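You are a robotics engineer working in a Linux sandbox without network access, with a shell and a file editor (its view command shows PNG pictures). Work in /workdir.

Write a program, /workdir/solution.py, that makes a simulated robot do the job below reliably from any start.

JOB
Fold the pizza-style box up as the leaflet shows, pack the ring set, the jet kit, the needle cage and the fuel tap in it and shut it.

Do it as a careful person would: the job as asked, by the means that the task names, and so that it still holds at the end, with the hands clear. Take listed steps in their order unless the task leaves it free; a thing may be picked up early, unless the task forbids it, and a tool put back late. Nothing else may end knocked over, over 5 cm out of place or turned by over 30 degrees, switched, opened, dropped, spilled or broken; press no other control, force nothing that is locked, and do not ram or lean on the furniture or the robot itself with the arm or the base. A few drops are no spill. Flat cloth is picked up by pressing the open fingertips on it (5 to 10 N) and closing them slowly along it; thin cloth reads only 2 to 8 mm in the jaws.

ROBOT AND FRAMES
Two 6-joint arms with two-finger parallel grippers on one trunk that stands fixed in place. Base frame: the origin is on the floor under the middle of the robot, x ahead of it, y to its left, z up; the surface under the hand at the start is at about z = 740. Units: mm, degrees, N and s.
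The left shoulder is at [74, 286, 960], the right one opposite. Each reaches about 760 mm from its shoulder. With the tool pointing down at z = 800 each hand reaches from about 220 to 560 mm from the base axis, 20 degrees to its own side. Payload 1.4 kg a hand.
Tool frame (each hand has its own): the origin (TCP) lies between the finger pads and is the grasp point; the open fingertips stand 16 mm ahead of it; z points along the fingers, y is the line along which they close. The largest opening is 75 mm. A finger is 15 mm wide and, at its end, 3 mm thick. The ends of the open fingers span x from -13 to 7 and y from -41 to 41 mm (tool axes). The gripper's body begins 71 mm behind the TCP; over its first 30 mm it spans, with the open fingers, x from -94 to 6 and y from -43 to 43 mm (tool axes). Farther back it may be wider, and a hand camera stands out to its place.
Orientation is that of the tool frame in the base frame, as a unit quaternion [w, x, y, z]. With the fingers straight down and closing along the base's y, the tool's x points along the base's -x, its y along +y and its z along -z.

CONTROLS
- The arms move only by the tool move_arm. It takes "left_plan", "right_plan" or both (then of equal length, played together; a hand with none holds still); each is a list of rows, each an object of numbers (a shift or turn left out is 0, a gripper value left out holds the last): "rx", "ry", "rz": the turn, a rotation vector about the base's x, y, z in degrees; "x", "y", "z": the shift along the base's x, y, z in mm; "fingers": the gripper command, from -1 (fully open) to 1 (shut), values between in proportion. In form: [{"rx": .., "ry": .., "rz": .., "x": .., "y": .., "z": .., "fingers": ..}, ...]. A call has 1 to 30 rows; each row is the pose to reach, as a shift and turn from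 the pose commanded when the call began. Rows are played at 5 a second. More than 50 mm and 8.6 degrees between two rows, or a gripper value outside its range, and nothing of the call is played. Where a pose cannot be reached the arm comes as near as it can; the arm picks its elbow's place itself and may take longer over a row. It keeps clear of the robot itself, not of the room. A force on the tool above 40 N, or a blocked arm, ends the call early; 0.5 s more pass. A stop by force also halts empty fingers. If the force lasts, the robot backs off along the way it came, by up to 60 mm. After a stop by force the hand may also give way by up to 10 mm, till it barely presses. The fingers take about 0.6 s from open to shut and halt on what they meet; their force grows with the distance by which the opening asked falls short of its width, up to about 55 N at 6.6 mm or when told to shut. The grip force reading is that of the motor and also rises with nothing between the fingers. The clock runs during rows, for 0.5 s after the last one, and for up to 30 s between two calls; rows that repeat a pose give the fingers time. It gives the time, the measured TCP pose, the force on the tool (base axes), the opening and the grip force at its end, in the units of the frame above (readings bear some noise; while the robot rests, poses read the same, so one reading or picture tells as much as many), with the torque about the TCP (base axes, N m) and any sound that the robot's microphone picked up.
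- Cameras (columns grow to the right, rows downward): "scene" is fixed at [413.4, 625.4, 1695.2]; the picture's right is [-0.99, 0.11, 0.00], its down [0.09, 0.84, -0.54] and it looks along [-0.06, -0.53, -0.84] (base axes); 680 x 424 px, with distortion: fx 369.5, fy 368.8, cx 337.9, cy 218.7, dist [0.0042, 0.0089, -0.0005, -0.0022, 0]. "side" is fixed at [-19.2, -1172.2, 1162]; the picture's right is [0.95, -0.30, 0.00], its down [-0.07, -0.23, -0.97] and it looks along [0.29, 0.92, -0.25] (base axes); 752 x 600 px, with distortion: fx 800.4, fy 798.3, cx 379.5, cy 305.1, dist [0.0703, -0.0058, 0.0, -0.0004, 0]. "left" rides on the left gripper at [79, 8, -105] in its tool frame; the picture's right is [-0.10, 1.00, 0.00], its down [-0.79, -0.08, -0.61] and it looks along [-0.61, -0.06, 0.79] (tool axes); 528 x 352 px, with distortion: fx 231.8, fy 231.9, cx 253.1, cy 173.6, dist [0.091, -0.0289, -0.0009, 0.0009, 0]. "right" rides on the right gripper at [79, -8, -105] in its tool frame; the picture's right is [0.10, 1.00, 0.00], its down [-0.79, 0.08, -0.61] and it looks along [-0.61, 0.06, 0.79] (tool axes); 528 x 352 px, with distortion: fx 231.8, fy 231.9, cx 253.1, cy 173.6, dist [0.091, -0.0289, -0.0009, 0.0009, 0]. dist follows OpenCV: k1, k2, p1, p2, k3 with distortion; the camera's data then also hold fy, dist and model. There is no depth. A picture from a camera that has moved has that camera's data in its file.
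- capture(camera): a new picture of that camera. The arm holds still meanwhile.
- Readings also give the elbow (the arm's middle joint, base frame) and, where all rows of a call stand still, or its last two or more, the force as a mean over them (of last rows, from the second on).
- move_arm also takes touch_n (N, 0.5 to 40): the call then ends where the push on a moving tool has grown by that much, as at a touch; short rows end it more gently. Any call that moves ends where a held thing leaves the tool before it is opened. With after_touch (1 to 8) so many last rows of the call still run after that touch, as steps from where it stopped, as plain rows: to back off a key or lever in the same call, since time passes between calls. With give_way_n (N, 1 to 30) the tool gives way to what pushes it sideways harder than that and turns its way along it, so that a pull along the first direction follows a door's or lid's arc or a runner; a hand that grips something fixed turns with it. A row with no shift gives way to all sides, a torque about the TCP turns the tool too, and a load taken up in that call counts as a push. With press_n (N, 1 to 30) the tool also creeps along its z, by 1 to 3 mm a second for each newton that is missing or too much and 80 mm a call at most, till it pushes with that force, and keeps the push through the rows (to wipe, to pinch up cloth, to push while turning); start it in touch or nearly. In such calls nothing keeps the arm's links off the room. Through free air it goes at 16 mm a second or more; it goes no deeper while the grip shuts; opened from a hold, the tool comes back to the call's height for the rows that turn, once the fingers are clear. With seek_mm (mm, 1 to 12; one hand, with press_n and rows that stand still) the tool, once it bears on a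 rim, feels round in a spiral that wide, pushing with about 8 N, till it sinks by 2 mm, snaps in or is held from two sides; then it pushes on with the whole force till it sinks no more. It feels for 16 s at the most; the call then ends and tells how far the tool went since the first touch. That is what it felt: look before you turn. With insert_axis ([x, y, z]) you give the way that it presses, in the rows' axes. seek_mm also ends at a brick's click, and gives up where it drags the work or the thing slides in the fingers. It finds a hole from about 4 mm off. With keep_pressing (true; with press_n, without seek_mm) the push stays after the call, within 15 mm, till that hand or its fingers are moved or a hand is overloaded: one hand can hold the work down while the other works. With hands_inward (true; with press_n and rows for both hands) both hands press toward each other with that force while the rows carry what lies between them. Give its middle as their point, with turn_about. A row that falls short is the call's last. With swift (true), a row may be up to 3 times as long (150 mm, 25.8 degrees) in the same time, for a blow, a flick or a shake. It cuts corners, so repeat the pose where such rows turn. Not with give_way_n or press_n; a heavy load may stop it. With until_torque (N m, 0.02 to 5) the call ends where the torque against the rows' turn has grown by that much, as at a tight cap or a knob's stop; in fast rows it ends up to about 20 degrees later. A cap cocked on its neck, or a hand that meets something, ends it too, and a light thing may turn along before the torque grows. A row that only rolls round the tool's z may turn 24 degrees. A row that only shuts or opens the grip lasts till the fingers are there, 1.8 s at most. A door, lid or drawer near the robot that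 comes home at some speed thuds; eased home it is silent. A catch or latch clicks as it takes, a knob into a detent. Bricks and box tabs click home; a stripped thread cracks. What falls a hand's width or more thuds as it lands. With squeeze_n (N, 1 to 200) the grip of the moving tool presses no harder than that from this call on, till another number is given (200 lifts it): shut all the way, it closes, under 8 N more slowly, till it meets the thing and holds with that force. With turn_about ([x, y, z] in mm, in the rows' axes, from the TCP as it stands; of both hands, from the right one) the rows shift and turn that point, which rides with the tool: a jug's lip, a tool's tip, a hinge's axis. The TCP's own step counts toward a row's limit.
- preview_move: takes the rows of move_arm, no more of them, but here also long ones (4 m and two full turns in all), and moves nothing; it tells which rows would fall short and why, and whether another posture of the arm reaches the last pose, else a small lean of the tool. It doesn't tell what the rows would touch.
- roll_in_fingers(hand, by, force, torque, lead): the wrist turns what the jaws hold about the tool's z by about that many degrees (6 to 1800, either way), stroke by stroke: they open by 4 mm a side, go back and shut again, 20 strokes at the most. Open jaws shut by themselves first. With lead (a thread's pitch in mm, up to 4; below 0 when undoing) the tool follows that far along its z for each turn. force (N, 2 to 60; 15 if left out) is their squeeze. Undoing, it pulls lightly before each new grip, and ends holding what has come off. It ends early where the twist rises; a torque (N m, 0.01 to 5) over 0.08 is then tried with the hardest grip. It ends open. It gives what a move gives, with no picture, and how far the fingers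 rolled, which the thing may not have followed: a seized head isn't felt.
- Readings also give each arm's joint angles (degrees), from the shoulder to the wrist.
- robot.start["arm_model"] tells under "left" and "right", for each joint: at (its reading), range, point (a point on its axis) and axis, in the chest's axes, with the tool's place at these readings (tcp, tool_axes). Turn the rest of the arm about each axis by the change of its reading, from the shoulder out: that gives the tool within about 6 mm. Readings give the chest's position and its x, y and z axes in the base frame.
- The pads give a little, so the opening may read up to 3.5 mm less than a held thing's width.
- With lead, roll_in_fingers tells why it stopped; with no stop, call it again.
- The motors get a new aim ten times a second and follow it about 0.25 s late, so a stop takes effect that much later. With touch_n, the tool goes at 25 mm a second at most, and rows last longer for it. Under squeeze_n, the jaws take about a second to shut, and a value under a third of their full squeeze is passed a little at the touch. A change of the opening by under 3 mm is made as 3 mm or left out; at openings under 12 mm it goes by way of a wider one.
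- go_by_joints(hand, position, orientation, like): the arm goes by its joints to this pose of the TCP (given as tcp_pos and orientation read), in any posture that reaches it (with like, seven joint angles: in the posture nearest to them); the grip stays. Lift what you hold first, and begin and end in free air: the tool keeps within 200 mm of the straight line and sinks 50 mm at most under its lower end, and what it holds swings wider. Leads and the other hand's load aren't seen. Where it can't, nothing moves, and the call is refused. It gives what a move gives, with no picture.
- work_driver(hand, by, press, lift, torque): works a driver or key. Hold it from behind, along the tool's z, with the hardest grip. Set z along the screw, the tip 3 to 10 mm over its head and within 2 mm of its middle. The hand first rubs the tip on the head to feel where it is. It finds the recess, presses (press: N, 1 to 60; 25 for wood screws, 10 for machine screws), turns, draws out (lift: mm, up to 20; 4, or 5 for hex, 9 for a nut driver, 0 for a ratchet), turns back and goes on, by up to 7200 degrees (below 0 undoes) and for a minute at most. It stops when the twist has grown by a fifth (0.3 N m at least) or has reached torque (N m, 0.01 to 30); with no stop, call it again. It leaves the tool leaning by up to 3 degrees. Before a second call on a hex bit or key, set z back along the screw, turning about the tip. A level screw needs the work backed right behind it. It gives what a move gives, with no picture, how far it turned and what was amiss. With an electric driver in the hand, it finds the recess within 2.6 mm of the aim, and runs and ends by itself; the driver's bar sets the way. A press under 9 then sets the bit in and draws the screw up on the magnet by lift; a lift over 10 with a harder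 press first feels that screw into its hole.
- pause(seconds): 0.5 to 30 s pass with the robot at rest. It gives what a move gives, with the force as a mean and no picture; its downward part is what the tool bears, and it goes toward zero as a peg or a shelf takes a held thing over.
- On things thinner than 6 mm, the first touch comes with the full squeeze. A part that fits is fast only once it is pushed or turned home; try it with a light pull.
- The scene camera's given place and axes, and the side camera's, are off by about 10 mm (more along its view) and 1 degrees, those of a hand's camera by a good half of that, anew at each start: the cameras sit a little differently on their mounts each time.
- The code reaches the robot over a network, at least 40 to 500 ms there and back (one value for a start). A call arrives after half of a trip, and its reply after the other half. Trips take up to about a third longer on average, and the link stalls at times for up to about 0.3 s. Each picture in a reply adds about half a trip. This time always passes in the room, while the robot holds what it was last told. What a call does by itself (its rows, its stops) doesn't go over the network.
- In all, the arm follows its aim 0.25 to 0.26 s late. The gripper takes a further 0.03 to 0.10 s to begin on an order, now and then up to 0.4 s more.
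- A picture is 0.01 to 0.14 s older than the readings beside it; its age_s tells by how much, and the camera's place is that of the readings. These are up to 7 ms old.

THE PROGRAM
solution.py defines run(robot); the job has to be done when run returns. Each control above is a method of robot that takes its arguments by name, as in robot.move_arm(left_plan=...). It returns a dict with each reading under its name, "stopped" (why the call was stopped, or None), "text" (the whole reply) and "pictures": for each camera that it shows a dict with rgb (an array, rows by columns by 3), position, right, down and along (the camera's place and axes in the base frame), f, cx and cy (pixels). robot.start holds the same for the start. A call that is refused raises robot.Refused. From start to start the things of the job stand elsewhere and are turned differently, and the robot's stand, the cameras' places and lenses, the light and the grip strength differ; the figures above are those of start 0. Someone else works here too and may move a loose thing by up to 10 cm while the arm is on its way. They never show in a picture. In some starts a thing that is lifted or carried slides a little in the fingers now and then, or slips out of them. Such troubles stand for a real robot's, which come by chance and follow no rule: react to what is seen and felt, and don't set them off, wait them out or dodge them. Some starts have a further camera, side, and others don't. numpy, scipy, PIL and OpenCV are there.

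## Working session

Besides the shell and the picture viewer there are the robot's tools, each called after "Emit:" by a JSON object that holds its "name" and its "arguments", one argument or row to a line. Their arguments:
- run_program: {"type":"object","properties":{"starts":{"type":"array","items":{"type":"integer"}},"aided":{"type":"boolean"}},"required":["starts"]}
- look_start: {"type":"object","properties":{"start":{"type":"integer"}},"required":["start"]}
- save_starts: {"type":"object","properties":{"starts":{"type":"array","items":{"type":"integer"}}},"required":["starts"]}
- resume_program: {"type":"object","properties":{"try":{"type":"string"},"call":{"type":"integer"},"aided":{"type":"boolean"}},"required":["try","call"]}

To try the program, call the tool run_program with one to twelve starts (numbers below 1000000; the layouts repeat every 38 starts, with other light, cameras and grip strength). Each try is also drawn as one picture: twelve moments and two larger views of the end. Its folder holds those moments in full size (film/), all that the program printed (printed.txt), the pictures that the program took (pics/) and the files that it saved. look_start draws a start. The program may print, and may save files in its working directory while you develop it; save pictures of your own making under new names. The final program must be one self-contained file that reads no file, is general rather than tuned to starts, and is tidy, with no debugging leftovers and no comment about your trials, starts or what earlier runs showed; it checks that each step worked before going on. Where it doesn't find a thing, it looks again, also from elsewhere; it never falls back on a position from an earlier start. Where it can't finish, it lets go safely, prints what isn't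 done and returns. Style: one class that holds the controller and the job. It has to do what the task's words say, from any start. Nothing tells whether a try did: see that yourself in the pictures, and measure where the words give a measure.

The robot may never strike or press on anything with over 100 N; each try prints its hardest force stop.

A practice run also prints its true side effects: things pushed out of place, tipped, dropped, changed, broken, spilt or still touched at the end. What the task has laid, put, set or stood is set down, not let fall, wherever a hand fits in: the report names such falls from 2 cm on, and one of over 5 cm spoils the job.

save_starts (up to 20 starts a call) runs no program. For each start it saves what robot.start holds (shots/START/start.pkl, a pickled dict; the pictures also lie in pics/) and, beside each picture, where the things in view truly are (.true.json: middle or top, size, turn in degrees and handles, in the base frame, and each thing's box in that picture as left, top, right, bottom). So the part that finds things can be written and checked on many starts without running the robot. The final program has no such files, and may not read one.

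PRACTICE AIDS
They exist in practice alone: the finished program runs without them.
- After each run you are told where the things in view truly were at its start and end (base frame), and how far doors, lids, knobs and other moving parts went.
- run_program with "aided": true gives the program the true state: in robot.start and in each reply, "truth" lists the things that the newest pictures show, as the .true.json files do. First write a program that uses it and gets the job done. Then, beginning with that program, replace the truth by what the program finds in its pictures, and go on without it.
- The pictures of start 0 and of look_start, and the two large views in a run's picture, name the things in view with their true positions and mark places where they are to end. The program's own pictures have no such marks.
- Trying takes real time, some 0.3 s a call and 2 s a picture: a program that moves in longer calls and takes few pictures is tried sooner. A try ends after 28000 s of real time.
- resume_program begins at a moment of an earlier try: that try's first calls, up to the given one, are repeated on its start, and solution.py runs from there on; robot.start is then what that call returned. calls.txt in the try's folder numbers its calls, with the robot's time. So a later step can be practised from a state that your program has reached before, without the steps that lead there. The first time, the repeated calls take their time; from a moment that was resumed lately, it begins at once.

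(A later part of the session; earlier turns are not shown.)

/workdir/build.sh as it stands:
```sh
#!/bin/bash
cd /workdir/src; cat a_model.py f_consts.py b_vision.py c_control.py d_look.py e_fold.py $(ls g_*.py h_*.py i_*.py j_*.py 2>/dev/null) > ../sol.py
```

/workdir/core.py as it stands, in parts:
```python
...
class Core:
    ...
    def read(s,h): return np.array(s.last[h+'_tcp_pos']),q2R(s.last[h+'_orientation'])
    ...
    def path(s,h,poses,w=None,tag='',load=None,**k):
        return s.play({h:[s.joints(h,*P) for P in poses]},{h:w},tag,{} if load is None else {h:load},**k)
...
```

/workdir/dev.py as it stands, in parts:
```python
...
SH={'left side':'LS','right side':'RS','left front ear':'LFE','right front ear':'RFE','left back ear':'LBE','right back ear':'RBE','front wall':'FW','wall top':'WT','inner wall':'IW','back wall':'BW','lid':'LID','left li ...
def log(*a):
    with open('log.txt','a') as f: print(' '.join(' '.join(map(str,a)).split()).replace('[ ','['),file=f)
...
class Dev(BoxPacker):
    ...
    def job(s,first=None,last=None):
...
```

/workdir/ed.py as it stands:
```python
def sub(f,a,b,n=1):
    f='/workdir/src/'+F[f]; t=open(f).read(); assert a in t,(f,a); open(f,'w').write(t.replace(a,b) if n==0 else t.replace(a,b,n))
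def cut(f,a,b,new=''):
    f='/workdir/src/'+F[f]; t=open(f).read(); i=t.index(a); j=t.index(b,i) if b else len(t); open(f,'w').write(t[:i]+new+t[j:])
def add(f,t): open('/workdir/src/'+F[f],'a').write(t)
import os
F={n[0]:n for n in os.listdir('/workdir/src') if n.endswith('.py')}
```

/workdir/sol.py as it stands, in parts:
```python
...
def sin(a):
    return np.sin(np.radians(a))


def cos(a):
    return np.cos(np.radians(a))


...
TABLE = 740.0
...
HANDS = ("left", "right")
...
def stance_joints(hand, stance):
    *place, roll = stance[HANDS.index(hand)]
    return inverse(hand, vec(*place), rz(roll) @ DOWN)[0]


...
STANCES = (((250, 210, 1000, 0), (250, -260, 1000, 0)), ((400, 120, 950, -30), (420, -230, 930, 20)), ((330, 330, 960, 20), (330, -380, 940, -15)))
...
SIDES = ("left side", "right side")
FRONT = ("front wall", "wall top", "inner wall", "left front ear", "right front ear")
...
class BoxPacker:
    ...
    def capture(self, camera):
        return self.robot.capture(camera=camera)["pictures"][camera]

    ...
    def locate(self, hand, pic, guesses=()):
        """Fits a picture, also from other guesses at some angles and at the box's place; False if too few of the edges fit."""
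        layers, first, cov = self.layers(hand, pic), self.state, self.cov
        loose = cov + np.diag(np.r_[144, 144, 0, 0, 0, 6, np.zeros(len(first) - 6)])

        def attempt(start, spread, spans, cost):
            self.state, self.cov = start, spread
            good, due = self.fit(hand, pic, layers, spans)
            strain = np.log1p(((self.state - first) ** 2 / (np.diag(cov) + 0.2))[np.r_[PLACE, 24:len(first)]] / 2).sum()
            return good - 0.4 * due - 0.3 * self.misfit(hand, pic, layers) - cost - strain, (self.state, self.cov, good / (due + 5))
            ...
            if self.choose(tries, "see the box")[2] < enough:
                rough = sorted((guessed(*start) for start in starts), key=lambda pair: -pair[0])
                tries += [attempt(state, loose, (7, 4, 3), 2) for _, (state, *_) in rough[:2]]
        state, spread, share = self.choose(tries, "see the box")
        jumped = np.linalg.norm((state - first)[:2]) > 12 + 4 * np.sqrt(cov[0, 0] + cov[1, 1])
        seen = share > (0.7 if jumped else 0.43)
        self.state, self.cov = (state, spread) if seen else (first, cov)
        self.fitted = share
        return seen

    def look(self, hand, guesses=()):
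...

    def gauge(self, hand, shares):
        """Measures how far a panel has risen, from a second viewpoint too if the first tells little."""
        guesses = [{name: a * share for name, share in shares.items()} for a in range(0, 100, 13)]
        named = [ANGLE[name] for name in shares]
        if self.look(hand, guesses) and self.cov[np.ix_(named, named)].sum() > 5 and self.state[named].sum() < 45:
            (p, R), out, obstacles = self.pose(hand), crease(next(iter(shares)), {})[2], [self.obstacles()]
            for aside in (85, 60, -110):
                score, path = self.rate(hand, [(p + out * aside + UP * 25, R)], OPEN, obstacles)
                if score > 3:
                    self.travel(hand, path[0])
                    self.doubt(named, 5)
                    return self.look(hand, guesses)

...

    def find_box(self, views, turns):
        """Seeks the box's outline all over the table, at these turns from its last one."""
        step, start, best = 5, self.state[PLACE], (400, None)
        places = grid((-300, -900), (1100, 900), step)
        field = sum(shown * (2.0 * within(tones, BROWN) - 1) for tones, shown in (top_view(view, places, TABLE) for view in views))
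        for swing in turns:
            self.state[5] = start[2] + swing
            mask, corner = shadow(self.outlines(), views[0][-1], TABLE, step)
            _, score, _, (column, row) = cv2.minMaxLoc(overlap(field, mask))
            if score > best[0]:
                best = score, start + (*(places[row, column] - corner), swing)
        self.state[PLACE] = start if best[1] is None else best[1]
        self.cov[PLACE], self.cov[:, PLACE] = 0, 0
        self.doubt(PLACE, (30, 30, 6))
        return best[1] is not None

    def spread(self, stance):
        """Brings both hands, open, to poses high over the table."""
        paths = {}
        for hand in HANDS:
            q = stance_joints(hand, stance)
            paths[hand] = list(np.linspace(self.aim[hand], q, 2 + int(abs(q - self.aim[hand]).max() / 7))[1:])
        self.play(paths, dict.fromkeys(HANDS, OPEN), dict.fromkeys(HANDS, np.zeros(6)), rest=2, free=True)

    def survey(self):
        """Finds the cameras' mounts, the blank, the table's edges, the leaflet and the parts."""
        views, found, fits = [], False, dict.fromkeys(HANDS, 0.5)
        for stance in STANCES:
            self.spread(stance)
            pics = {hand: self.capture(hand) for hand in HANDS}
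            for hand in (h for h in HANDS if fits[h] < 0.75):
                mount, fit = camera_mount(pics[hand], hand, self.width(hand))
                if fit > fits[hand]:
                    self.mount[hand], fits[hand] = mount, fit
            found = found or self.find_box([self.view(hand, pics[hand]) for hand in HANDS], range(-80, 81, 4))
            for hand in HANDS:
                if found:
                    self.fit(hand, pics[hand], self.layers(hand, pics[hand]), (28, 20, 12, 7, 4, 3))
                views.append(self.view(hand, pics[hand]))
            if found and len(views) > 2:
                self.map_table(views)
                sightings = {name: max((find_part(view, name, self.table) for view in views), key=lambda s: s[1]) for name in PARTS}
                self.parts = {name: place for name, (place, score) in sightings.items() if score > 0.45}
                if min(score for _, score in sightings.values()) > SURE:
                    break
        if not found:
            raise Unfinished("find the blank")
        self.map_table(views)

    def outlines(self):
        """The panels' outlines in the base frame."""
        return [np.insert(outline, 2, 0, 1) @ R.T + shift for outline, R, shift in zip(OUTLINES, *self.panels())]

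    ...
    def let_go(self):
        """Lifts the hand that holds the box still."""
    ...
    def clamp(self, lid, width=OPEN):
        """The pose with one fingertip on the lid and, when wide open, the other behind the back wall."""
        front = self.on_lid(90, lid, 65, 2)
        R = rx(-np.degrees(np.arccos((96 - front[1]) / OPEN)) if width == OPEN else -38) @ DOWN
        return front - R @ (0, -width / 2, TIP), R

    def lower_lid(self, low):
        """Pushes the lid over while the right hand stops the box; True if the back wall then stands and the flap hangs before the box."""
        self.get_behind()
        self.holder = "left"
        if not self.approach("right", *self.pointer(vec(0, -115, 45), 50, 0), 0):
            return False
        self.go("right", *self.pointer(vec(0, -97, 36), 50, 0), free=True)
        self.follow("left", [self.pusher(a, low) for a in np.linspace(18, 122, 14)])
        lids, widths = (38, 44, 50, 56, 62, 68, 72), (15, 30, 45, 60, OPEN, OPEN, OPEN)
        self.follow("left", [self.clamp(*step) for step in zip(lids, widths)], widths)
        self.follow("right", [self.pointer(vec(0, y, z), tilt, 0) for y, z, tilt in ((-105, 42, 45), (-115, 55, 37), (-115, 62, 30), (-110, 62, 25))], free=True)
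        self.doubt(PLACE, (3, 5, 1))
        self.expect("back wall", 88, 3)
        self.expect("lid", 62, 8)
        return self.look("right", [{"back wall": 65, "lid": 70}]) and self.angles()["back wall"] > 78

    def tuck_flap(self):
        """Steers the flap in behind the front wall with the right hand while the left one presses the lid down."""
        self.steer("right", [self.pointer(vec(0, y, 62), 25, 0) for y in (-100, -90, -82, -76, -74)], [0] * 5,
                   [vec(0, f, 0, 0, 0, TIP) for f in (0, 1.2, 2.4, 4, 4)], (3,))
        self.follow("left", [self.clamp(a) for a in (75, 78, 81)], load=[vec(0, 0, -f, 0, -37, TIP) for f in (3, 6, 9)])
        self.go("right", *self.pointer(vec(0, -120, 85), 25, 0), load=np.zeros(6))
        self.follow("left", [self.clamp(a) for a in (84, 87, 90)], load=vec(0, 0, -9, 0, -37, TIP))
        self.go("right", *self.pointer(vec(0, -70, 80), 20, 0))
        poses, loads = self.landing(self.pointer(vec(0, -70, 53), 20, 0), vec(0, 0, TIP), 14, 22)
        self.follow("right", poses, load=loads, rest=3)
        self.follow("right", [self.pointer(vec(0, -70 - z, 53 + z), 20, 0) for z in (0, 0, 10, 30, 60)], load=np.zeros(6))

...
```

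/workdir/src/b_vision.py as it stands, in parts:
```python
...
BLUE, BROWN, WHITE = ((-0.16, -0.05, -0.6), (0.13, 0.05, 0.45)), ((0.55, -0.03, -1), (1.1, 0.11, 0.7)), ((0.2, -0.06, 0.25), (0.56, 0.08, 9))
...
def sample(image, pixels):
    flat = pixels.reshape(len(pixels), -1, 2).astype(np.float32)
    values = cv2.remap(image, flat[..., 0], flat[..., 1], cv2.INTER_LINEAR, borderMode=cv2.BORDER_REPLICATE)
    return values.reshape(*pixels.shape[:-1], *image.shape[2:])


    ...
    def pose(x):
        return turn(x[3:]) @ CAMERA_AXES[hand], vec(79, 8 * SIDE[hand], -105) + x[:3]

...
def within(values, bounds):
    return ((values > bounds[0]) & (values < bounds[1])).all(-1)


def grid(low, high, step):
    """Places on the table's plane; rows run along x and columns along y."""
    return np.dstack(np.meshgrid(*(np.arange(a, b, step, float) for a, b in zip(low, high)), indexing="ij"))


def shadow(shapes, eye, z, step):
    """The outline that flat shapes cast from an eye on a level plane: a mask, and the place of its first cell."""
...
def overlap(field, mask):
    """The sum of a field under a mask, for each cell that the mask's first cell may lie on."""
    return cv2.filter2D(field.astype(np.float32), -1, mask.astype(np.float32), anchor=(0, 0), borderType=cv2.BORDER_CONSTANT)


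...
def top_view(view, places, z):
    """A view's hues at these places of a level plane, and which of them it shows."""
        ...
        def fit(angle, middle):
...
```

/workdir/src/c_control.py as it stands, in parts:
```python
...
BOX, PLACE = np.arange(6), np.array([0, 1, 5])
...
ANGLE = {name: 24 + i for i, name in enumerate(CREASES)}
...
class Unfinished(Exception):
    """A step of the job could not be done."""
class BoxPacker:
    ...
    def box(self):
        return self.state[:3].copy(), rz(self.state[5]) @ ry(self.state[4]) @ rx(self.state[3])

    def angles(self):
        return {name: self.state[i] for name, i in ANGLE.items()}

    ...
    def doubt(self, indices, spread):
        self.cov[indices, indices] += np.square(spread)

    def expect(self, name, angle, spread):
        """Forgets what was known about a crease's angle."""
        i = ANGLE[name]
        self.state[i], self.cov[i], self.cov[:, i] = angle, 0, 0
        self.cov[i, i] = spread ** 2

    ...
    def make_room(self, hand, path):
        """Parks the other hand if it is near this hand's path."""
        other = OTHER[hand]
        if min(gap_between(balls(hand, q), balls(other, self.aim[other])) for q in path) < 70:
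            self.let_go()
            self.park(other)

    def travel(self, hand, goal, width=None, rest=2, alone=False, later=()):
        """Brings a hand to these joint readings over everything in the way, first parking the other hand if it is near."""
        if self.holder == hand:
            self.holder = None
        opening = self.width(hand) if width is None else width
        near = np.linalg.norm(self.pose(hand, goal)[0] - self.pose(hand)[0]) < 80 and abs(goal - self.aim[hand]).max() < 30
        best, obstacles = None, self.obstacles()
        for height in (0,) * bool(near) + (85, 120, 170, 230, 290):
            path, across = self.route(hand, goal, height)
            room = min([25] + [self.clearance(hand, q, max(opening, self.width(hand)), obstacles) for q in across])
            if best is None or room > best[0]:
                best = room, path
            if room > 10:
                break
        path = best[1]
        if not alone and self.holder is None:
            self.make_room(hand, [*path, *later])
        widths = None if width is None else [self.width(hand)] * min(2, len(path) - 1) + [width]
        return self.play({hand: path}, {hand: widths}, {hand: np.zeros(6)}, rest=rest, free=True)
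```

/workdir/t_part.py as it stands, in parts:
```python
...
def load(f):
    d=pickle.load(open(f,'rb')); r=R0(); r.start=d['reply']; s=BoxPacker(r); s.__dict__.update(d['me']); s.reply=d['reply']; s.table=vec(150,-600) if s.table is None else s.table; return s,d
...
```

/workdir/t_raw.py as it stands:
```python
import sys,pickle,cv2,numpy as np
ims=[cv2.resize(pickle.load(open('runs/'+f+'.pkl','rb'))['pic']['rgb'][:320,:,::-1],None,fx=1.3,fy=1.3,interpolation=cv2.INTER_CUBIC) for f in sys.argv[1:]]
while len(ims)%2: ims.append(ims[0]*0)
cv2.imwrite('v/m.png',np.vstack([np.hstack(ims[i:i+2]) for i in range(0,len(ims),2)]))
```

```bash
cd /workdir; grep -n -A14 -E "^def (shadow|overlap|top_view|grid|hues|within)\b" src/b_vision.py src/a_model.py | cut -d- -f3- | cut -c1-170; grep -n -E "^(BROWN|BLUE|SHADED)" src/*.py; cat t_lost.py; sed -n 1,25p t_part.py
```

```text
src/b_vision.py:141:def hues(rgb):
    """Logarithmic red over blue, green over the mean of both, and brightness."""
    r, g, b = np.moveaxis(np.log(rgb.astype(np.float32) + 10), -1, 0)
    return np.dstack([r - b, g - (r + b) / 2, (r + g + b) / 3])


src/b_vision.py:147:def within(values, bounds):
    return ((values > bounds[0]) & (values < bounds[1])).all(-1)


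src/b_vision.py:151:def grid(low, high, step):
    """Places on the table's plane; rows run along x and columns along y."""
    return np.dstack(np.meshgrid(*(np.arange(a, b, step, float) for a, b in zip(low, high)), indexing="ij"))


src/b_vision.py:156:def shadow(shapes, eye, z, step):
    """The outline that flat shapes cast from an eye on a level plane: a mask, and the place of its first cell."""
    flat = [(eye + (s - eye) * ((z - eye[2]) / np.minimum(s[:, 2:] - eye[2], -40)))[:, :2] for s in shapes]
    low, high = np.vstack(flat).min(0) - 5 * step, np.vstack(flat).max(0) + 5 * step
    mask = np.zeros(np.ceil((high - low) / step).astype(int), np.uint8)
    for outline in flat:
        cv2.fillPoly(mask, [np.round((outline - low)[:, ::-1] / step * 16).astype(np.int32)], 1, shift=4)
    return mask, low


src/b_vision.py:166:def overlap(field, mask):
    """The sum of a field under a mask, for each cell that the mask's first cell may lie on."""
    return cv2.filter2D(field.astype(np.float32), -1, mask.astype(np.float32), anchor=(0, 0), borderType=cv2.BORDER_CONSTANT)


def footprint(name, place, margin=0):
    """The corners of a part's underside, for its place (x, y, turn) on the table."""
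    half = vec(*PARTS[name][0][:2], 0) / 2 + (margin, margin, 0)
    return half * np.array([(1, 1, 0), (-1, 1, 0), (-1, -1, 0), (1, -1, 0)]) @ rz(place[2]).T + (*place[:2], TABLE)


src/b_vision.py:177:def top_view(view, places, z):
    """A view's hues at these places of a level plane, and which of them it shows."""
    pic, tones, hidden, R, c = view
    points = np.dstack([places, np.full(places.shape[:2], z)])
    u, local = project(pic, points, R, c), (points - c) @ R
    shown = (np.hypot(local[..., 0], local[..., 1]) < 1.55 * local[..., 2]) & within(u, (1, vec(*hidden.shape[::-1]) - 2))
    return sample(tones, u), shown & (sample(hidden, u) < 0.5)


def find_part(view, name, corner):
    """A part's place (x, y, turn) beyond the table's corner in a view, and how well its outline and colours fit there."""
    size, body, label, _ = PARTS[name]
    top, best, eye = TABLE + size[2], (None, 0), view[-1]
    places = grid(corner - 10, (800, 300), 2.5)
    tones, shown = top_view(view, places, top)
src/b_vision.py:7:BLUE, BROWN, WHITE = ((-0.16, -0.05, -0.6), (0.13, 0.05, 0.45)), ((0.55, -0.03, -1), (1.1, 0.11, 0.7)), ((0.2, -0.06, 0.25), (0.56, 0.08, 9))
src/b_vision.py:8:SHADED_BLUE = ((-0.16, -0.07, -1.1), (0.16, 0.07, 0.45))
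import glob,sys
from t_part import *
import t_fit
from multiprocessing import Pool
def one(f):
    s,d=load(f)
    if d['tag'] in('sight','survey','snap','<dictcomp>'): return []
    h=d['name']; t_fit.fixup(s,d); G=t_fit.guesses(s,d,{k:np.sqrt(s.cov[i,i]) for k,i in ANGLE.items()}); keep=s.state.copy(),s.cov.copy(); out=[]
    rng=np.random.default_rng(int(f[-7:-4]))
    for r in (0,rng.uniform(25,100))[:1+(not G)]:
        s.state,s.cov=keep[0].copy(),keep[1].copy(); a=rng.uniform(0,360); s.state[PLACE]+=(r*cos(a),r*sin(a),rng.uniform(-15,15)*(r>0)*(rng.random()<.5))
        s.locate(h,d['pic'],G); sh=s.fitted; L=s.layers(h,d['pic']); P=pickle.load(open(f[:-4]+'.ref','rb'))[0]
        out.append((r,np.linalg.norm(s.pose(h)[0]-P),sh,s.misfit(h,d['pic'],L),s.match_edges(h,d['pic'],L,3)[-1]))
    return out
if __name__=='__main__':
    fs=sorted(glob.glob('runs/065_start*/look*.pkl'))[::2]
    with Pool(2) as p: A=np.array(sum(p.map(one,fs,4),[]))
    np.save('/tmp/lost.npy',A); ok=A[:,1]<10; q=(0,2,10,50,90,98,100)
    for n,m in (('still ok',ok&(A[:,0]==0)),('moved ok',ok&(A[:,0]>0)),('wrong',A[:,1]>15)): print(n,m.sum(),'share',np.percentile(100*A[m,2],q),'misfit',np.percentile(A[m,3],q))
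    print(A[(A[:,1]>15)&(A[:,2]>.38)&(A[:,3]<60)]*(1,1,100,1,1))
import sys,pickle
from dev import *
class R0:
    Refused=Exception
def load(f):
    d=pickle.load(open(f,'rb')); r=R0(); r.start=d['reply']; s=BoxPacker(r); s.__dict__.update(d['me']); s.reply=d['reply']; s.table=vec(150,-600) if s.table is None else s.table; return s,d
if __name__=='__main__':
    ims=[]
    for f in sys.argv[2:]:
        s,d=load(f); v=s.view('right',d['pic']); name=sys.argv[1]; pl,sc=find_part(v,name,s.table); t=d['known'][name]
        print(f,pl,round(sc,2),t['centre'],t['yaw'],t['size'])
        im=cv2.resize(d['pic']['rgb'],None,fx=3,fy=3,interpolation=cv2.INTER_CUBIC); foot=footprint(name,pl)
        for P in (foot,foot+(0,0,PARTS[name][0][2])):
            u=project(d['pic'],P,v[3],v[4]); cv2.polylines(im,[((u+.5)*3).astype(np.int32)],True,(255,0,0),1)
        c=((u.mean(0)+.5)*3).astype(int); c=np.clip(c,220,(1584-220,1056-220)); ims.append(im[c[1]-220:c[1]+220,c[0]-220:c[0]+220,::-1])
    cv2.imwrite('v/m.png',np.hstack(ims))
```

```bash
cd /workdir; python3 t_raw.py 066_start11/look442 066_start11/look443 066_start11/look438 066_start20/look450 066_start8/look394 066_start12/look394; ls runs/066_start8/look39*; tail -16 runs/066_start8/log.txt | cut -c1-200
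```

```text
runs/066_start8/look395.jpg
runs/066_start8/look395.pkl
385 861s tuck_flap r:[0 -84 78] e[0 4 1] a[0 0 0] F[-6 -5 0] w0/38 D15 | FL=91
386 862s tuck_flap r:[0 -79 77] e[0 5 2] a[1 0 0] F[-6 -7 -1] w0/38 D17 | FL=100
387 864s tuck_flap l:[1 69 63] e[1 1 0] a[-1 0 0] F[-4 4 11] w75/1 D43 | BW=88 LID=80 FL=116
388 865s tuck_flap r:[2 -128 102] e[2 -1 2] a[0 0 0] F[5 2 1] w0/38 D7 | LID=93 FL=93
389 866s tuck_flap l:[0 71 51] e[0 4 -3] a[-1 0 0] F[-3 4 12] w75/0 D35 | BW=90 LID=92 FL=95
390 868s tuck_flap r:[-1 -74 96] e[-1 1 1] a[0 0 1] F[-7 -3 0] w0/37 D5 |
391 871s tuck_flap r:[-2 -82 58] e[-2 -7 -11] a[-2 0 0] F[1 2 18] w0/38 D56 |
392 873s tuck_flap r:[3 -137 129] e[3 -1 0] a[0 0 0] F[5 3 1] w0/38 D9 |
393 877s shut l:[-2 206 187] e[-2 2 2] a[0 0 0] F[0 -1 -3] w75/0 D12 | FL=89
394 878s travel r:[1 -116 168] e[1 0 3] a[0 0 0] F[1 0 -3] w40/0 D9 | BW=87
395 look r 0.81 d [-0. -0. -2.] LID~87(91) RW~97(92) |
MARK shut call 395 878s 14:57:50 [373. 10. -7.] LS=90 RS=89 LFE=90 RFE=90 LBE=91 RBE=90 FW=89 WT=90 IW=89 BW=87 LID=91 LW=89 RW=92 FL=89
396 881s travel l:[-125 374 192] e[-2 -3 2] a[-1 0 1] F[3 2 2] w75/0 D8 |
397 884s travel r:[-26 -416 190] e[-1 0 0] a[1 0 -1] F[5 0 2] w40/0 D7 | LBE=89
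MARK retire call 397 884s 14:57:56 [373. 10. -7.] LS=90 RS=89 LFE=90 RFE=90 LBE=89 RBE=89 FW=89 WT=90 IW=89 BW=87 LID=91 LW=89 RW=92 FL=89
END okTraceback (most recent call last):
  File "/workdir/t_raw.py", line 2, in <module>
    ims=[cv2.resize(pickle.load(open('runs/'+f+'.pkl','rb'))['pic']['rgb'][:320,:,::-1],None,fx=1.3,fy=1.3,interpolation=cv2.INTER_CUBIC) for f in sys.argv[1:]]
                                ~~~~^^^^^^^^^^^^^^^^^^^^^^^
FileNotFoundError: [Errno 2] No such file or directory: 'runs/066_start8/look394.pkl'
```

```bash
cd /workdir; python3 t_raw.py 066_start11/look442 066_start11/look443 066_start11/look438 066_start8/look395
```

```text
(no output)
```

View /workdir/v/m.png

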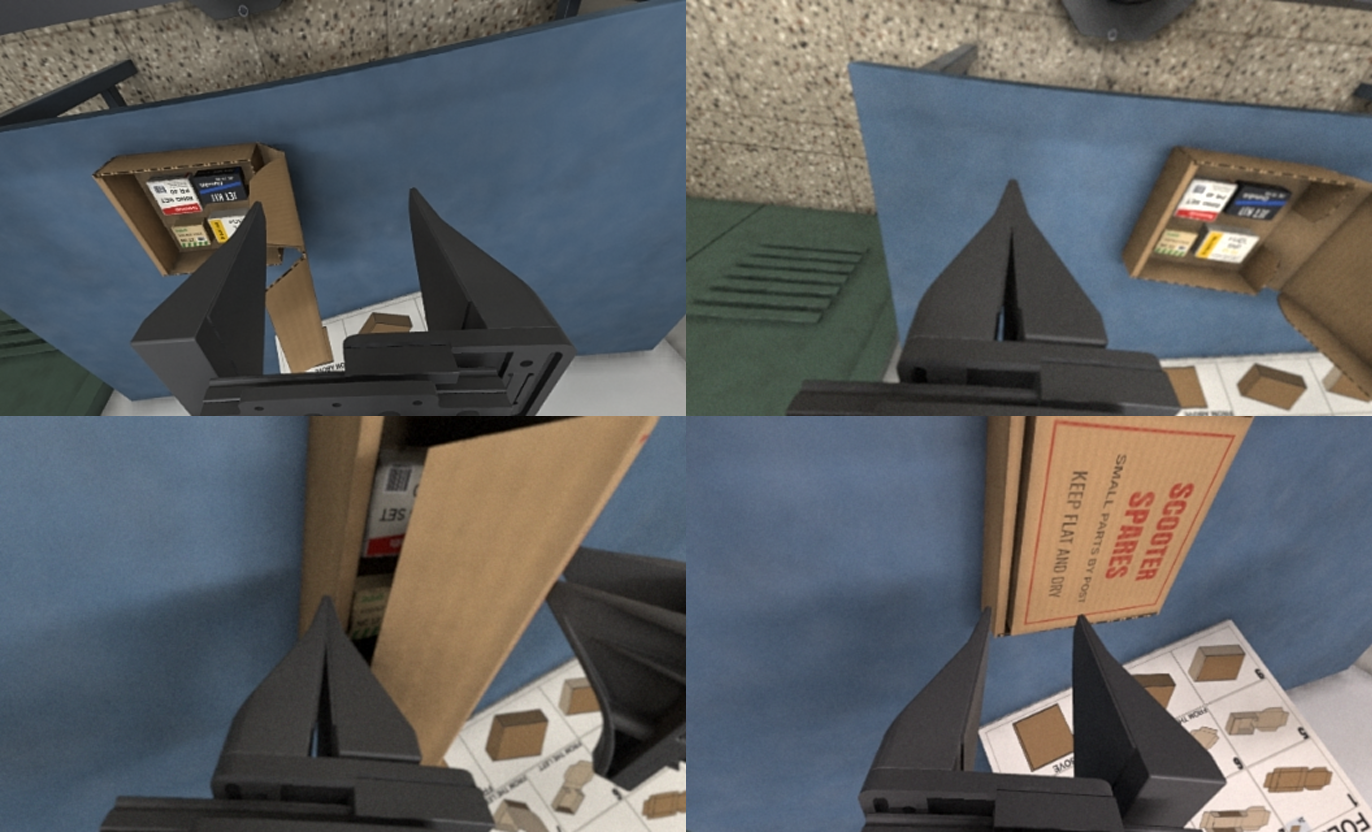

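```bash
cd /workdir; grep -n -A8 "^def sample" src/b_vision.py; cat > e1.py <<'EOF'
from ed import *
cut('d','    def find_box(self, views, turns):','    def spread(','''    def find_box(self, views, turns, reach):
        """Seeks the box's outline on the table, at these turns from its last place and within reach of it."""
        step, start, best = 5, self.state[PLACE], (400, None)
        places, shifts = grid((-300, -900), (1100, 900), step), grid((-reach, -reach), (reach, reach), step)
        tops = [top_view(view, places, TABLE) for view in views]
        fields = [(shown & (places > self.table).all(2)) * (2.0 * within(tones, BROWN) - 1) for tones, shown in tops]
        for swing in turns:
            self.state[5], scores = start[2] + swing, 0
            for view, field in zip(views, fields):
                mask, corner = shadow(self.outlines(), view[-1], TABLE, step)
                scores = scores + sample(overlap(field, mask), (corner + shifts - places[0, 0])[..., ::-1] / step)
            if scores.max() > best[0]:
                best = scores.max(), start + (*shifts.reshape(-1, 2)[scores.argmax()], swing)
        self.state[PLACE] = start if best[1] is None else best[1]
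        self.cov[PLACE], self.cov[:, PLACE] = 0, 0
        self.doubt(PLACE, (30, 30, 6))
        return best[1] is not None

''')
sub('d','range(-80, 81, 4))','range(-80, 81, 4), 400)')
cut('d','        self.let_go()\n        for stance in STANCES:','    def gauge(','''        self.let_go()
        for stance in STANCES:
            for h in HANDS:
                self.travel(h, stance_joints(h, stance), alone=True)
            if self.regain({h: self.capture(h) for h in HANDS}, guesses):
                return False
        raise Unfinished("find the box")

    def regain(self, pics, guesses):
        """Fits pictures from afar, at the box's last place and where its outline shows; keeps the better fit if it is good."""
        self.doubt(list(ANGLE.values()), [3 * (angle > 10 and not (self.locked and name in FRONT + SIDES)) for name, angle in self.angles().items()])
        last, tries = (self.state, self.cov), []
        for seek in (False, True):
            self.state, self.cov = (part.copy() for part in last)
            if not seek or self.find_box([self.view(*item) for item in pics.items()], range(-48, 49, 4), 160):
                tries.append((sum([self.locate(*item, guesses) for item in pics.items()]), (self.state, self.cov)))
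        share, fitted = max(tries, key=lambda pair: pair[0])
        self.state, self.cov = fitted if share > 0.6 else last
        return share > 0.6

''')
sub('d','''        """Fits a picture, also from other guesses at some angles and at the box's place; False if too few of the edges fit."""''','''        """Fits a picture, also from other guesses at some angles and at the box's place; gives the share of edges that fit, or 0 if too few do."""''')
sub('d','        return seen\n','        return share * seen\n')
cut('h','        self.doubt(PLACE, (3, 5, 1))','    def tuck_flap','''        return self.pose("left")[0][2] < self.clamp(72)[0][2] + 13

''')
sub('h','True if the back wall then stands and the flap hangs before the box.','True if it came down till the flap hangs before the box.')
EOF
python3 e1.py; ./build.sh; cat > t_regain.py <<'EOF'
import sys,time
from t_part import *
from multiprocessing import Pool
def one(a):
    run,n,seed=a
    s,d=load(f'runs/{run}/look{n-1:03d}.pkl'); d2=pickle.load(open(f'runs/{run}/look{n:03d}.pkl','rb'))
    T={k:t['pizza-style box '+k]['now'] for t in [d2['known']] for k in SH if 'pizza-style box '+k in t}
    rng=np.random.default_rng(seed); b=d2['box']; r=rng.uniform(30,100)*(seed>0); a=rng.uniform(0,360)
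    s.state[PLACE]=b+(r*cos(a),r*sin(a),rng.uniform(-25,25)*(seed>0))+rng.normal(0,1,3)*(5,5,1)
    for k,v in T.items():
        if v>10: s.expect(k,v+rng.normal()*3,3)
    t=time.time(); ok=s.regain({'left':d['pic'],'right':d2['pic']},[]); e=s.state[PLACE]-b
    return f"{run} {n} r={r:.0f} ok={ok} err={e.round()} {time.time()-t:.1f}s "+' '.join(f'{SH[k]}~{s.angles()[k]:.0f}({v:.0f})' for k,v in T.items() if abs(v-s.angles()[k])>8)
if __name__=='__main__':
    import re,glob
    C=[]
    for f in sorted(glob.glob('runs/066_start*/log.txt')):
        L=open(f).read().split('\n')
        for i,l in enumerate(L[:-1]):
            m=re.match(r'(\d+) look l',l)
            if m and L[i+1].startswith(m[1]+' look r') and int(m[1])>12 and 'LOST' in L[i-3]+L[i-4]+L[i-5] and not re.match(r'\d+ look l',L[i-4]): C.append((f.split('/')[1],int(m[1])))
    with Pool(2) as p: print('\n'.join(p.map(one,[(*c,s) for c in C for s in (0,c[1],c[1]+1)],1)))
EOF
OMP_NUM_THREADS=1 python3 t_regain.py
```

```text
31:def sample(image, pixels):
32-    flat = pixels.reshape(len(pixels), -1, 2).astype(np.float32)
33-    values = cv2.remap(image, flat[..., 0], flat[..., 1], cv2.INTER_LINEAR, borderMode=cv2.BORDER_REPLICATE)
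34-    return values.reshape(*pixels.shape[:-1], *image.shape[2:])
35-
36-
37-def peaks(values, at, span):
38-    """Place and height of each row's best peak, with a liking for the middle."""
39-    rows, best = np.arange(len(values)), np.argmax(values * np.exp(-0.5 * (at / span) ** 2), 1)
066_start11 184 r=0 ok=True err=[-8. -6. -1.] 1.6s 
066_start11 184 r=31 ok=True err=[-7. -3. -1.] 3.4s 
066_start11 184 r=45 ok=True err=[-2. -6. -2.] 2.4s 
066_start11 354 r=0 ok=True err=[-1. -7. -1.] 0.8s 
066_start11 354 r=73 ok=True err=[-0. -7. -1.] 3.1s 
066_start11 354 r=45 ok=True err=[-0. -7. -1.] 1.5s 
066_start11 443 r=0 ok=True err=[-1. -7. -2.] 1.0s LS~102(89)
066_start11 443 r=35 ok=True err=[-6. -5. -2.] 1.7s 
066_start11 443 r=88 ok=True err=[-10.  -5.  -2.] 4.4s 
066_start12 360 r=0 ok=True err=[-5.  5.  1.] 1.4s LS~102(89)
066_start12 360 r=95 ok=False err=[ 70. -69.  20.] 5.2s 
066_start12 360 r=57 ok=True err=[-0.  5.  1.] 4.3s LS~100(89)
066_start12 370 r=0 ok=True err=[-6.  4.  0.] 1.2s LS~98(89)
066_start12 370 r=88 ok=False err=[ 48. -85. -19.] 4.6s 
066_start12 370 r=53 ok=True err=[-13.   8.   2.] 3.4s 
066_start12 408 r=0 ok=True err=[-6.  4.  1.] 1.0s LS~99(89)
066_start12 408 r=72 ok=True err=[-8.  1.  1.] 3.9s LS~97(89)
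066_start12 408 r=52 ok=True err=[-6.  3.  0.] 3.5s 
066_start20 450 r=0 ok=True err=[ 2. 16.  3.] 1.1s 
066_start20 450 r=64 ok=True err=[ 6. 12.  3.] 4.0s 
066_start20 450 r=58 ok=True err=[ 7. 13.  2.] 4.2s 
066_start3 195 r=0 ok=True err=[-10.  -8.  -2.] 0.8s 
066_start3 195 r=32 ok=True err=[-10.  -8.  -2.] 3.5s 
066_start3 195 r=92 ok=True err=[-9. -8. -2.] 3.5s 
066_start3 225 r=0 ok=True err=[-9. -7. -1.] 0.8s 
066_start3 225 r=72 ok=True err=[-8. -6. -1.] 3.7s 
066_start3 225 r=77 ok=True err=[-7. -7. -1.] 3.8s 
066_start30 201 r=0 ok=True err=[5. 9. 1.] 1.0s 
066_start30 201 r=99 ok=True err=[10. -3. -0.] 2.3s 
066_start30 201 r=54 ok=True err=[5. 1. 1.] 2.9s 
066_start6 244 r=0 ok=True err=[-6.  4. -2.] 1.0s WT~13(5)
066_start6 244 r=36 ok=True err=[-6.  4. -2.] 0.9s 
066_start6 244 r=59 ok=True err=[-2.  3. -1.] 3.1s WT~15(5)
```

```bash
cd /workdir; cat src/i_parts.py; sed -n 1,30p src/b_vision.py | cut -c1-220; sed -n 185,221p src/b_vision.py
```

```text
    # ------------------------------------------------------------ the parts

    def part_grip(self, place, way, lean, short, level=0):
        """The pose that holds a part whose underside lies at a place, so far short of its middle and over the table."""
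        heading = rz(place[2] + way)
        R = heading @ ry(-lean) @ DOWN
        p = vec(*place[:2], 0) - R @ PAD - heading[:, 0] * short
        p[2] = TABLE + level + 2 - (R @ fingertip(R, -UP))[2]
        return self.in_box(p, R)

    def sight(self, name, highs=(0,)):
        """Seeks a part in a new picture; its size there tells by which of these heights the right hand is higher than it reads."""
        view, last, found = self.view("right", self.capture("right")), self.parts.get(name, np.zeros(3)), []
        for high in highs:
            place, score = find_part((*view[:-1], view[-1] + UP * (high + 2)), name, self.table)
            if score > SURE:
                found.append((score - high ** 2 / 1e4 + 0.04 * (np.linalg.norm((place - last)[:2]) < 25), (place, high)))
        self.note("sight", name, found and max(found, key=lambda f: f[0]))
        if found:
            self.parts[name], high = self.choose(found, name)
            return high

    def seek(self, name):
        """Looks for a part where it was last, and then all over its half of the table."""
        places = [self.parts.pop(name)[:2] - (40, 0)] if name in self.parts else []
        for x, y in places + [(330, -300), (470, -300), (470, -120), (330, -120), (380, 30)]:
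            R = rz(atan(y + 300, x - 60)) @ ry(-10) @ DOWN
            self.travel("right", self.nearest("right", *self.in_box(vec(np.clip(x, 270, 520), y, TABLE + 150), R)), OPEN)
            if self.sight(name, (-12, 0)) is not None:
                return
        raise Unfinished(f"find the {name}")

    def plan_move(self, name, targets, level):
        """How to grip a part, its width there, and the pose and the place, of these (cost, place) targets, where to set it down."""
        (length, width, _), obstacles, options = PARTS[name][0], [self.obstacles({}, [name])], []
        for way, lean, short in product(range(0, 360, 90), (*range(-30, 41, 10), 45), (0, 13)):
            size = length if way % 180 else width
            if level and size > width + 5 or short and lean < 40:
                continue
            for skew in (0, -12, 12, -24, 24)[:1 if size > 62 else 5]:
                p, R = self.part_grip(self.parts[name], way + skew, lean, short)
                score, path = self.rate("right", [(p + UP * z, R) for z in (0, 25, 60)], OPEN, obstacles)
                if score > 0:
                    break
            for cost, place in targets if score > 0 else ():
                ends = []
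                for swing in (0, 180) if level else (-way,):
                    p, R = self.part_grip(place, way + swing - (way % 180 if level else 0), lean, short, level)
                    room, end = self.rate("right", [(p, R), (p + UP * (66 if level else 30), R)], size + 10, obstacles)
                    if room > 0:
                        total = min(score, 8) + min(room, 6) - cost - abs(lean - 10) / 10 - abs(skew) / 5 - (size - width) / 3 - short / 4
                        plan = (way + skew, lean, short), size, (p, R), place + (0, 0, swing * (not level))
                        ends.append((total - abs(end[0] - path[0]).max() / 60, plan))
                options += ends
                if ends:
                    break
        return self.choose(options, name) if options else None

    def move_part(self, name, targets, level=0, goes=6):
        """Takes a part to the first of some places that can be reached; False if none can."""
        for _ in range(goes):
            if name not in self.parts:
                self.seek(name)
            plan, before = self.plan_move(name, targets(), level), self.parts[name]
            if plan is None:
                return False
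            grip, size, end, place = plan
            (p, R), hover = self.part_grip(before, *grip), 52 + max(grip[1], 0) * 0.6
            self.travel("right", self.nearest("right", p + UP * hover, R), OPEN)
            high = self.sight(name, range(-18, 7, 6))
            if high is None:
                self.seek(name)
                continue
            period = 90 if PARTS[name][0][0] == PARTS[name][0][1] else 180
            change = self.parts[name] - before
            change[2] = (change[2] + period / 2) % period - period / 2
            if np.linalg.norm(change / (25, 25, 15)) > 1:
                continue
            p, R = self.part_grip(before + change, *grip, -0.7 * high)
            self.steer("right", [(p + UP * z, R) for z in (42, 30, 22, 15, 9, 4, 0)], [OPEN] * 7, [np.zeros(6)] * 7, (2,))
            if -6 < self.grip("right", 0, 25) - size < 6 and self.carry(end, level):
                self.set_down(end, size)
                self.parts[name] = place
                return True
            (p, R), _ = self.pose("right"), self.grip("right", OPEN)
            self.follow("right", [(p + UP * z, R) for z in (15, 35, 55)], free=True)
            self.parts[name] = vec(*self.arm("right")[0][:2], before[2])
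            self.seek(name)
        raise Unfinished(f"pick up the {name}")

    def carry(self, end, level):
        """Carries what the right hand holds to over a pose, low but clear of the box's walls; False if it slips out."""
        (p, R), width, goal = self.pose("right", self.aim["right"]), self.width("right"), self.nearest("right", *end)
        n = 3 + int(max(np.linalg.norm(end[0] - p) / 30, abs(goal - self.aim["right"]).max() / 7))
        poses = [(p + UP * 15, R)]
        for at, q in zip(np.linspace(p, end[0], n), np.linspace(self.aim["right"], goal, n)):
            high = np.interp(box_distance(at[:2], -90, 90), (60, 110), (66, 32)) if level else 32
            poses.append((at + UP * high, self.pose("right", q)[1]))
        poses += [(end[0] + UP * 42, end[1])] * bool(level)
        self.make_room("right", [self.nearest("right", *pose) for pose in poses])
        if self.follow("right", poses, rest=2, free=True) and level:
            self.look("right")
        return abs(self.width("right") - width) < 5 and np.linalg.norm(self.pose("right")[0] - poses[-1][0]) < 110

    def set_down(self, end, size):
        (p, R), high = end, self.pose("right")[0][2] - end[0][2]
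        heights = [high, *np.arange(high - 4, 14, -12), 11, 6, 1, -2]
        self.steer("right", [(p + UP * z, R) for z in heights], [0] * len(heights), [np.zeros(6)] * len(heights), (2,))
        self.grip("right", min(size + 10, OPEN))
        p, R = self.pose("right")
        self.follow("right", [(p + UP * z, R) for z in (8, 25, 50, 75)], free=True)

    def station(self, name):
        """The place for the box that suits a stage of the work, lies on the table and keeps clear of the leaflet."""
        near, far = np.array(STATIONS[name], float)
        axes, shifts = frames(self.angles())
        rim = np.vstack([points @ R.T + shift for points, R, shift in zip(RIMS, axes, shifts)])[::3]
        options = []
        for x, swing in product(range(350, 451, 5), (0, -4, 4)):
            place = near + (far - near) * (x - near[0]) / (far[0] - near[0]) + (0, 0, swing)
            gap = cdist(rim @ rz(place[2]).T + (*place[:2], TABLE), self.leaflet).min(initial=99)
            options.append((min(gap, 40) / 2 - max(0, self.table[0] + 90 - x) / 3 - abs(x - near[0]) / 15 - abs(swing) / 2, place))
        return max(options, key=lambda option: option[0])[1]

    def in_way(self, places):
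        """How deep places lie in the room that the blank needs on its way to its first station and there."""
        depths = []
        for x, y, swing in np.linspace(self.state[PLACE], self.station("front"), 5)[1:]:
            local = (places - (x, y)) @ rz(swing)[:2, :2]
            depths.append(np.minimum(200 - abs(local[..., 0]), local[..., 1] + np.interp(abs(local[..., 0]), (130, 200), (310, 215))))
        return np.max(depths, 0)

    def free_places(self, name, cost):
        """Places where a part can stand free on the table, the cheapest first."""
        places = grid(self.table + 42, (680, 0), 15).reshape(-1, 2)
        others = [place[:2] for other, place in self.parts.items() if other != name]
        places = places[(cdist(places, np.reshape(others, (-1, 2))).min(1, initial=99) > 76) & (cdist(places, self.leaflet[:, :2]).min(1, initial=99) > 70)]
        costs = cost(places)
        return [(costs[i], vec(*places[i], atan(places[i, 1] + 300, places[i, 0] - 60))) for i in np.argsort(costs)[:40]]

    def clear_way(self):
        """Sets the parts that lie where the box is folded aside."""
        def cost(places):
            return np.maximum(self.in_way(places) + 10, 0) / 2 + abs(np.linalg.norm(places - (60, -300), axis=1) - 300) / 60 + places[:, 1] / 100

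        for name in sorted(PARTS, key=lambda n: self.parts.get(n, (0, 0))[1]):
            if name not in self.parts or self.in_way(self.parts[name][:2]) > 0:
                self.move_part(name, lambda: self.free_places(name, cost))

    def pack(self, name):
        def slot():
            origin, axes = self.box()
            return [(0, vec(*(origin + axes @ (*PARTS[name][3], 0))[:2], self.state[5] + 90))]

        def cost(places):
            return np.linalg.norm(places - self.state[:2] - (0, -260), axis=1) / 30

        if not self.move_part(name, slot, CARD) and not (self.move_part(name, lambda: self.free_places(name, cost)) and self.move_part(name, slot, CARD)):
            raise Unfinished(f"reach the {name}")

# ---------------------------------------------------------------- pictures

CAMERA_AXES = {h: turn(turn_of(np.array([[-0.098 * s, 0.995, 0], [-0.786, -0.077 * s, -0.613], [-0.61, -0.06 * s, 0.79]]).T))
               for h, s in SIDE.items()}
# Colours, as bounds on their hues less those of the table.
BLUE, BROWN, WHITE = ((-0.16, -0.05, -0.6), (0.13, 0.05, 0.45)), ((0.55, -0.03, -1), (1.1, 0.11, 0.7)), ((0.2, -0.06, 0.25), (0.56, 0.08, 9))
SHADED_BLUE = ((-0.16, -0.07, -1.1), (0.16, 0.07, 0.45))
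# name: size, the colour of the body, the colour of the label, the place in the box
PARTS = {
    "fuel tap": ((66, 46, 21), WHITE, ((1.05, 0.18, -0.3), (9, 9, 0.9)), (33, 30)),
    "jet kit": ((60, 42, 20), ((0.1, -0.1, -9), (0.45, 0.06, -0.3)), ((-9, -9, -0.7), (-0.2, -0.05, 0.3)), (-35, 32)),
    "needle cage": ((45, 40, 20), ((0.45, 0, -0.9), (0.95, 0.16, 9)), ((0.1, 0.14, -0.4), (0.85, 9, 0.7)), (37, -38)),
    "ring set": ((54, 54, 18), WHITE, ((0.6, -9, -0.6), (9, -0.15, 0.6)), (-30, -36)),
}
FINGER_OUTLINE = np.array([(6, 23, -48.5), (6, 20, -40), (6, 15.8, -30.4), (6, 10.7, -18.3), (6, 7.8, -11), (6, 6.1, -3.2),
                           (6, 3, 15.5), (6, 0, 16.3), (-4.6, 0, 16.3), (-11, 0, 10.2), (-22, 0, -3.8), (-33, 0, -22)])


def project(pic, points, R, c):
    """Pixels of points for a camera with the axes R at c."""
    local = (points - c) @ R
    x, y = (local[..., i] / np.maximum(local[..., 2], 1e-3) for i in (0, 1))
    k1, k2, p1, p2, _ = pic["dist"]
    r2 = np.minimum(x * x + y * y, 2.6)
    g = 1 + k1 * r2 + k2 * r2 * r2
    return np.stack([(x * g + 2 * p1 * x * y + p2 * (r2 + 2 * x * x)) * pic["f"] + pic["cx"],
                     (y * g + p1 * (r2 + 2 * y * y) + 2 * p2 * x * y) * pic["fy"] + pic["cy"]], -1)



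def find_part(view, name, corner):
    """A part's place (x, y, turn) beyond the table's corner in a view, and how well its outline and colours fit there."""
    size, body, label, _ = PARTS[name]
    top, best, eye = TABLE + size[2], (None, 0), view[-1]
    places = grid(corner - 10, (800, 300), 2.5)
    tones, shown = top_view(view, places, top)
    seeds = cv2.GaussianBlur((within(tones, label) & shown).astype(np.float32), (0, 0), 5)
    seeds *= np.sqrt(cv2.GaussianBlur((within(tones, body) & shown).astype(np.float32), (0, 0), 8))
    for _ in range(3):
        _, height, _, (column, row) = cv2.minMaxLoc(seeds)
        if height < 0.03:
            break
        cv2.circle(seeds, (column, row), 22, 0, -1)
        seed = places[row, column]
        near = grid(seed - 110, seed + 110, 1.5)
        tones, shown = top_view(view, near, top)
        marked = within(tones, label) * shown
        own = marked | within(tones, body)
        shaded = own | within(tones, (vec(*body[0]) - (0.08, 0, 1.3), body[1])) & ~within(tones, BLUE)
        plain = within(tones, BLUE) | within(tones, BROWN) & ~own
        inner, outer = (0.4 + 0.1 * own + 0.5 * shaded - 1.4 * plain) * shown, (1.0 * plain - 0.5 * own - 0.5 * shaded) * shown

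        def fit(angle, middle):
            foot = footprint(name, (*middle, angle))
            lid = foot + (0, 0, size[2])
            faces = [lid] + [np.array([foot[i - 1], foot[i], lid[i], lid[i - 1]]) for i in range(4)]
            mask, first = shadow(faces, eye, top, 1.5)
            ring = cv2.dilate(mask, np.ones((9, 9), np.uint8)) - mask
            score = (overlap(inner, mask) + 0.7 * overlap(outer, ring)) / (mask.sum() + 0.7 * ring.sum())
            middles = middle + near - first
            _, score, _, (j, i) = cv2.minMaxLoc(score * np.minimum(overlap(marked, mask) / 50, 1) * (middles > corner + 5).all(-1))
            return vec(*middles[i, j], angle), score

        place = max((fit(a, seed) for a in range(0, 180, 10)), key=lambda found: found[1])[0]
        best = max([best] + [fit(place[2] + a, place[:2]) for a in np.arange(-9, 10, 1.5)], key=lambda found: found[1])
    return best
```

```bash
cd /workdir; cat > solution.py <<'EOF'
import sys; sys.path.insert(0,'/workdir')
from dev import *
def run(robot): Dev(robot).job()
EOF
echo carries $(cat runs/*/log.txt | grep -c " carry "); grep -E " (carry|set_down) " runs/*/log.txt | grep -E "stopp|heard|reach" | cut -c1-330 | head -20; grep -h -i -E "moved by|someone|slip" runs/*/printed.txt runs/*/*.txt 2>/dev/null | cut -c1-200| sort | uniq -c | head; ls runs/066_start8 | grep -v look; awk '/MARK lift_lid/{f=1} f' runs/066_start8/log.txt | sed -n 2,22p | cut -c1-200
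```

```text
carries 141
runs/066_start3/log.txt:12 24s carry r:[-128 -393 50] e[0 1 0] a[0 0 0] F[0 0 0] w2/0 D0 | jet [407 -322 750 -68 0] ['stopped in row 9 (right hand): the held thing left the tool; the commanded pose is now the measured one']
calls.txt
clear_way.pkl
film
film.png
fold_front.pkl
fold_sides.pkl
fold_wings.pkl
lift_lid.pkl
log.txt
pack_parts.pkl
pics
printed.txt
retire.pkl
shut.pkl
solution.py
survey.pkl
turn_back_ears.pkl
turn_front_ears.pkl
choose fuel tap 3 10.9 (0, 10, 0) 46 [33. 26. 22.]
332 760s travel r:[87 -395 79] e[3 -1 2] a[0 -1 0] F[0 1 4] w74/0 D12 | BW=32
sight fuel tap (np.float64(0.8241475471342707), (array([423.9, -395.5, 165.5]), 6))
choose fuel tap 5 0.8 6
334 762s move_part r:[86 -395 46] e[0 1 1] a[0 0 0] F[0 0 2] w74/0 D11 |
335 764s move_part r:[86 -395 17] e[0 1 2] a[0 -1 0] F[1 0 3] w74/0 D14 |
337 771s carry r:[31 30 62] e[-2 5 -2] a[0 1 1] F[0 0 3] w46/21 D13 | fuel[410 34 796 -96 1]
338 look r 0.68 d [2. -1. 1.] boxerr [5. -1. -0.] |
339 773s set_down r:[35 28 58] e[2 2 -1] a[0 0 0] F[1 2 2] w46/21 D15 | fuel[412 32 790 -97 1]
340 775s set_down r:[33 27 22] e[1 3 1] a[0 0 0] F[-1 0 2] w46/21 D17 | fuel[410 31 755 -96 1]
342 777s set_down r:[36 28 101] e[2 0 4] a[0 0 0] F[-2 -1 -3] w56/0 D15 |
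choose jet kit 4 10.2 (180, 10, 0) 42 [-35. 28. 22.]
343 781s travel r:[12 -416 79] e[1 0 2] a[0 0 0] F[0 1 3] w75/0 D10 |
sight jet kit (np.float64(0.8667185690579686), (array([340.3, -408.6, 161.5]), 0))
choose jet kit 3 0.9 0
345 784s move_part r:[4 -416 52] e[0 1 2] a[0 0 0] F[0 1 3] w75/0 D10 |
346 786s move_part r:[4 -418 19] e[0 0 2] a[0 0 0] F[0 1 4] w75/0 D10 |
348 793s carry r:[-37 29 62] e[-2 1 -2] a[0 0 0] F[0 1 2] w42/21 D11 | jet [341 45 794 -96 1]
349 look r 0.68 d [1. -1. -1.] boxerr [5. -1. -0.] |
350 795s set_down r:[-33 28 59] e[2 0 1] a[0 0 0] F[0 0 3] w42/21 D15 | jet [343 45 791 -97 1]
351 796s set_down r:[-36 30 21] e[1 2 1] a[0 0 0] F[1 -1 4] w42/20 D16 | jet [342 46 753 -97 1]
```

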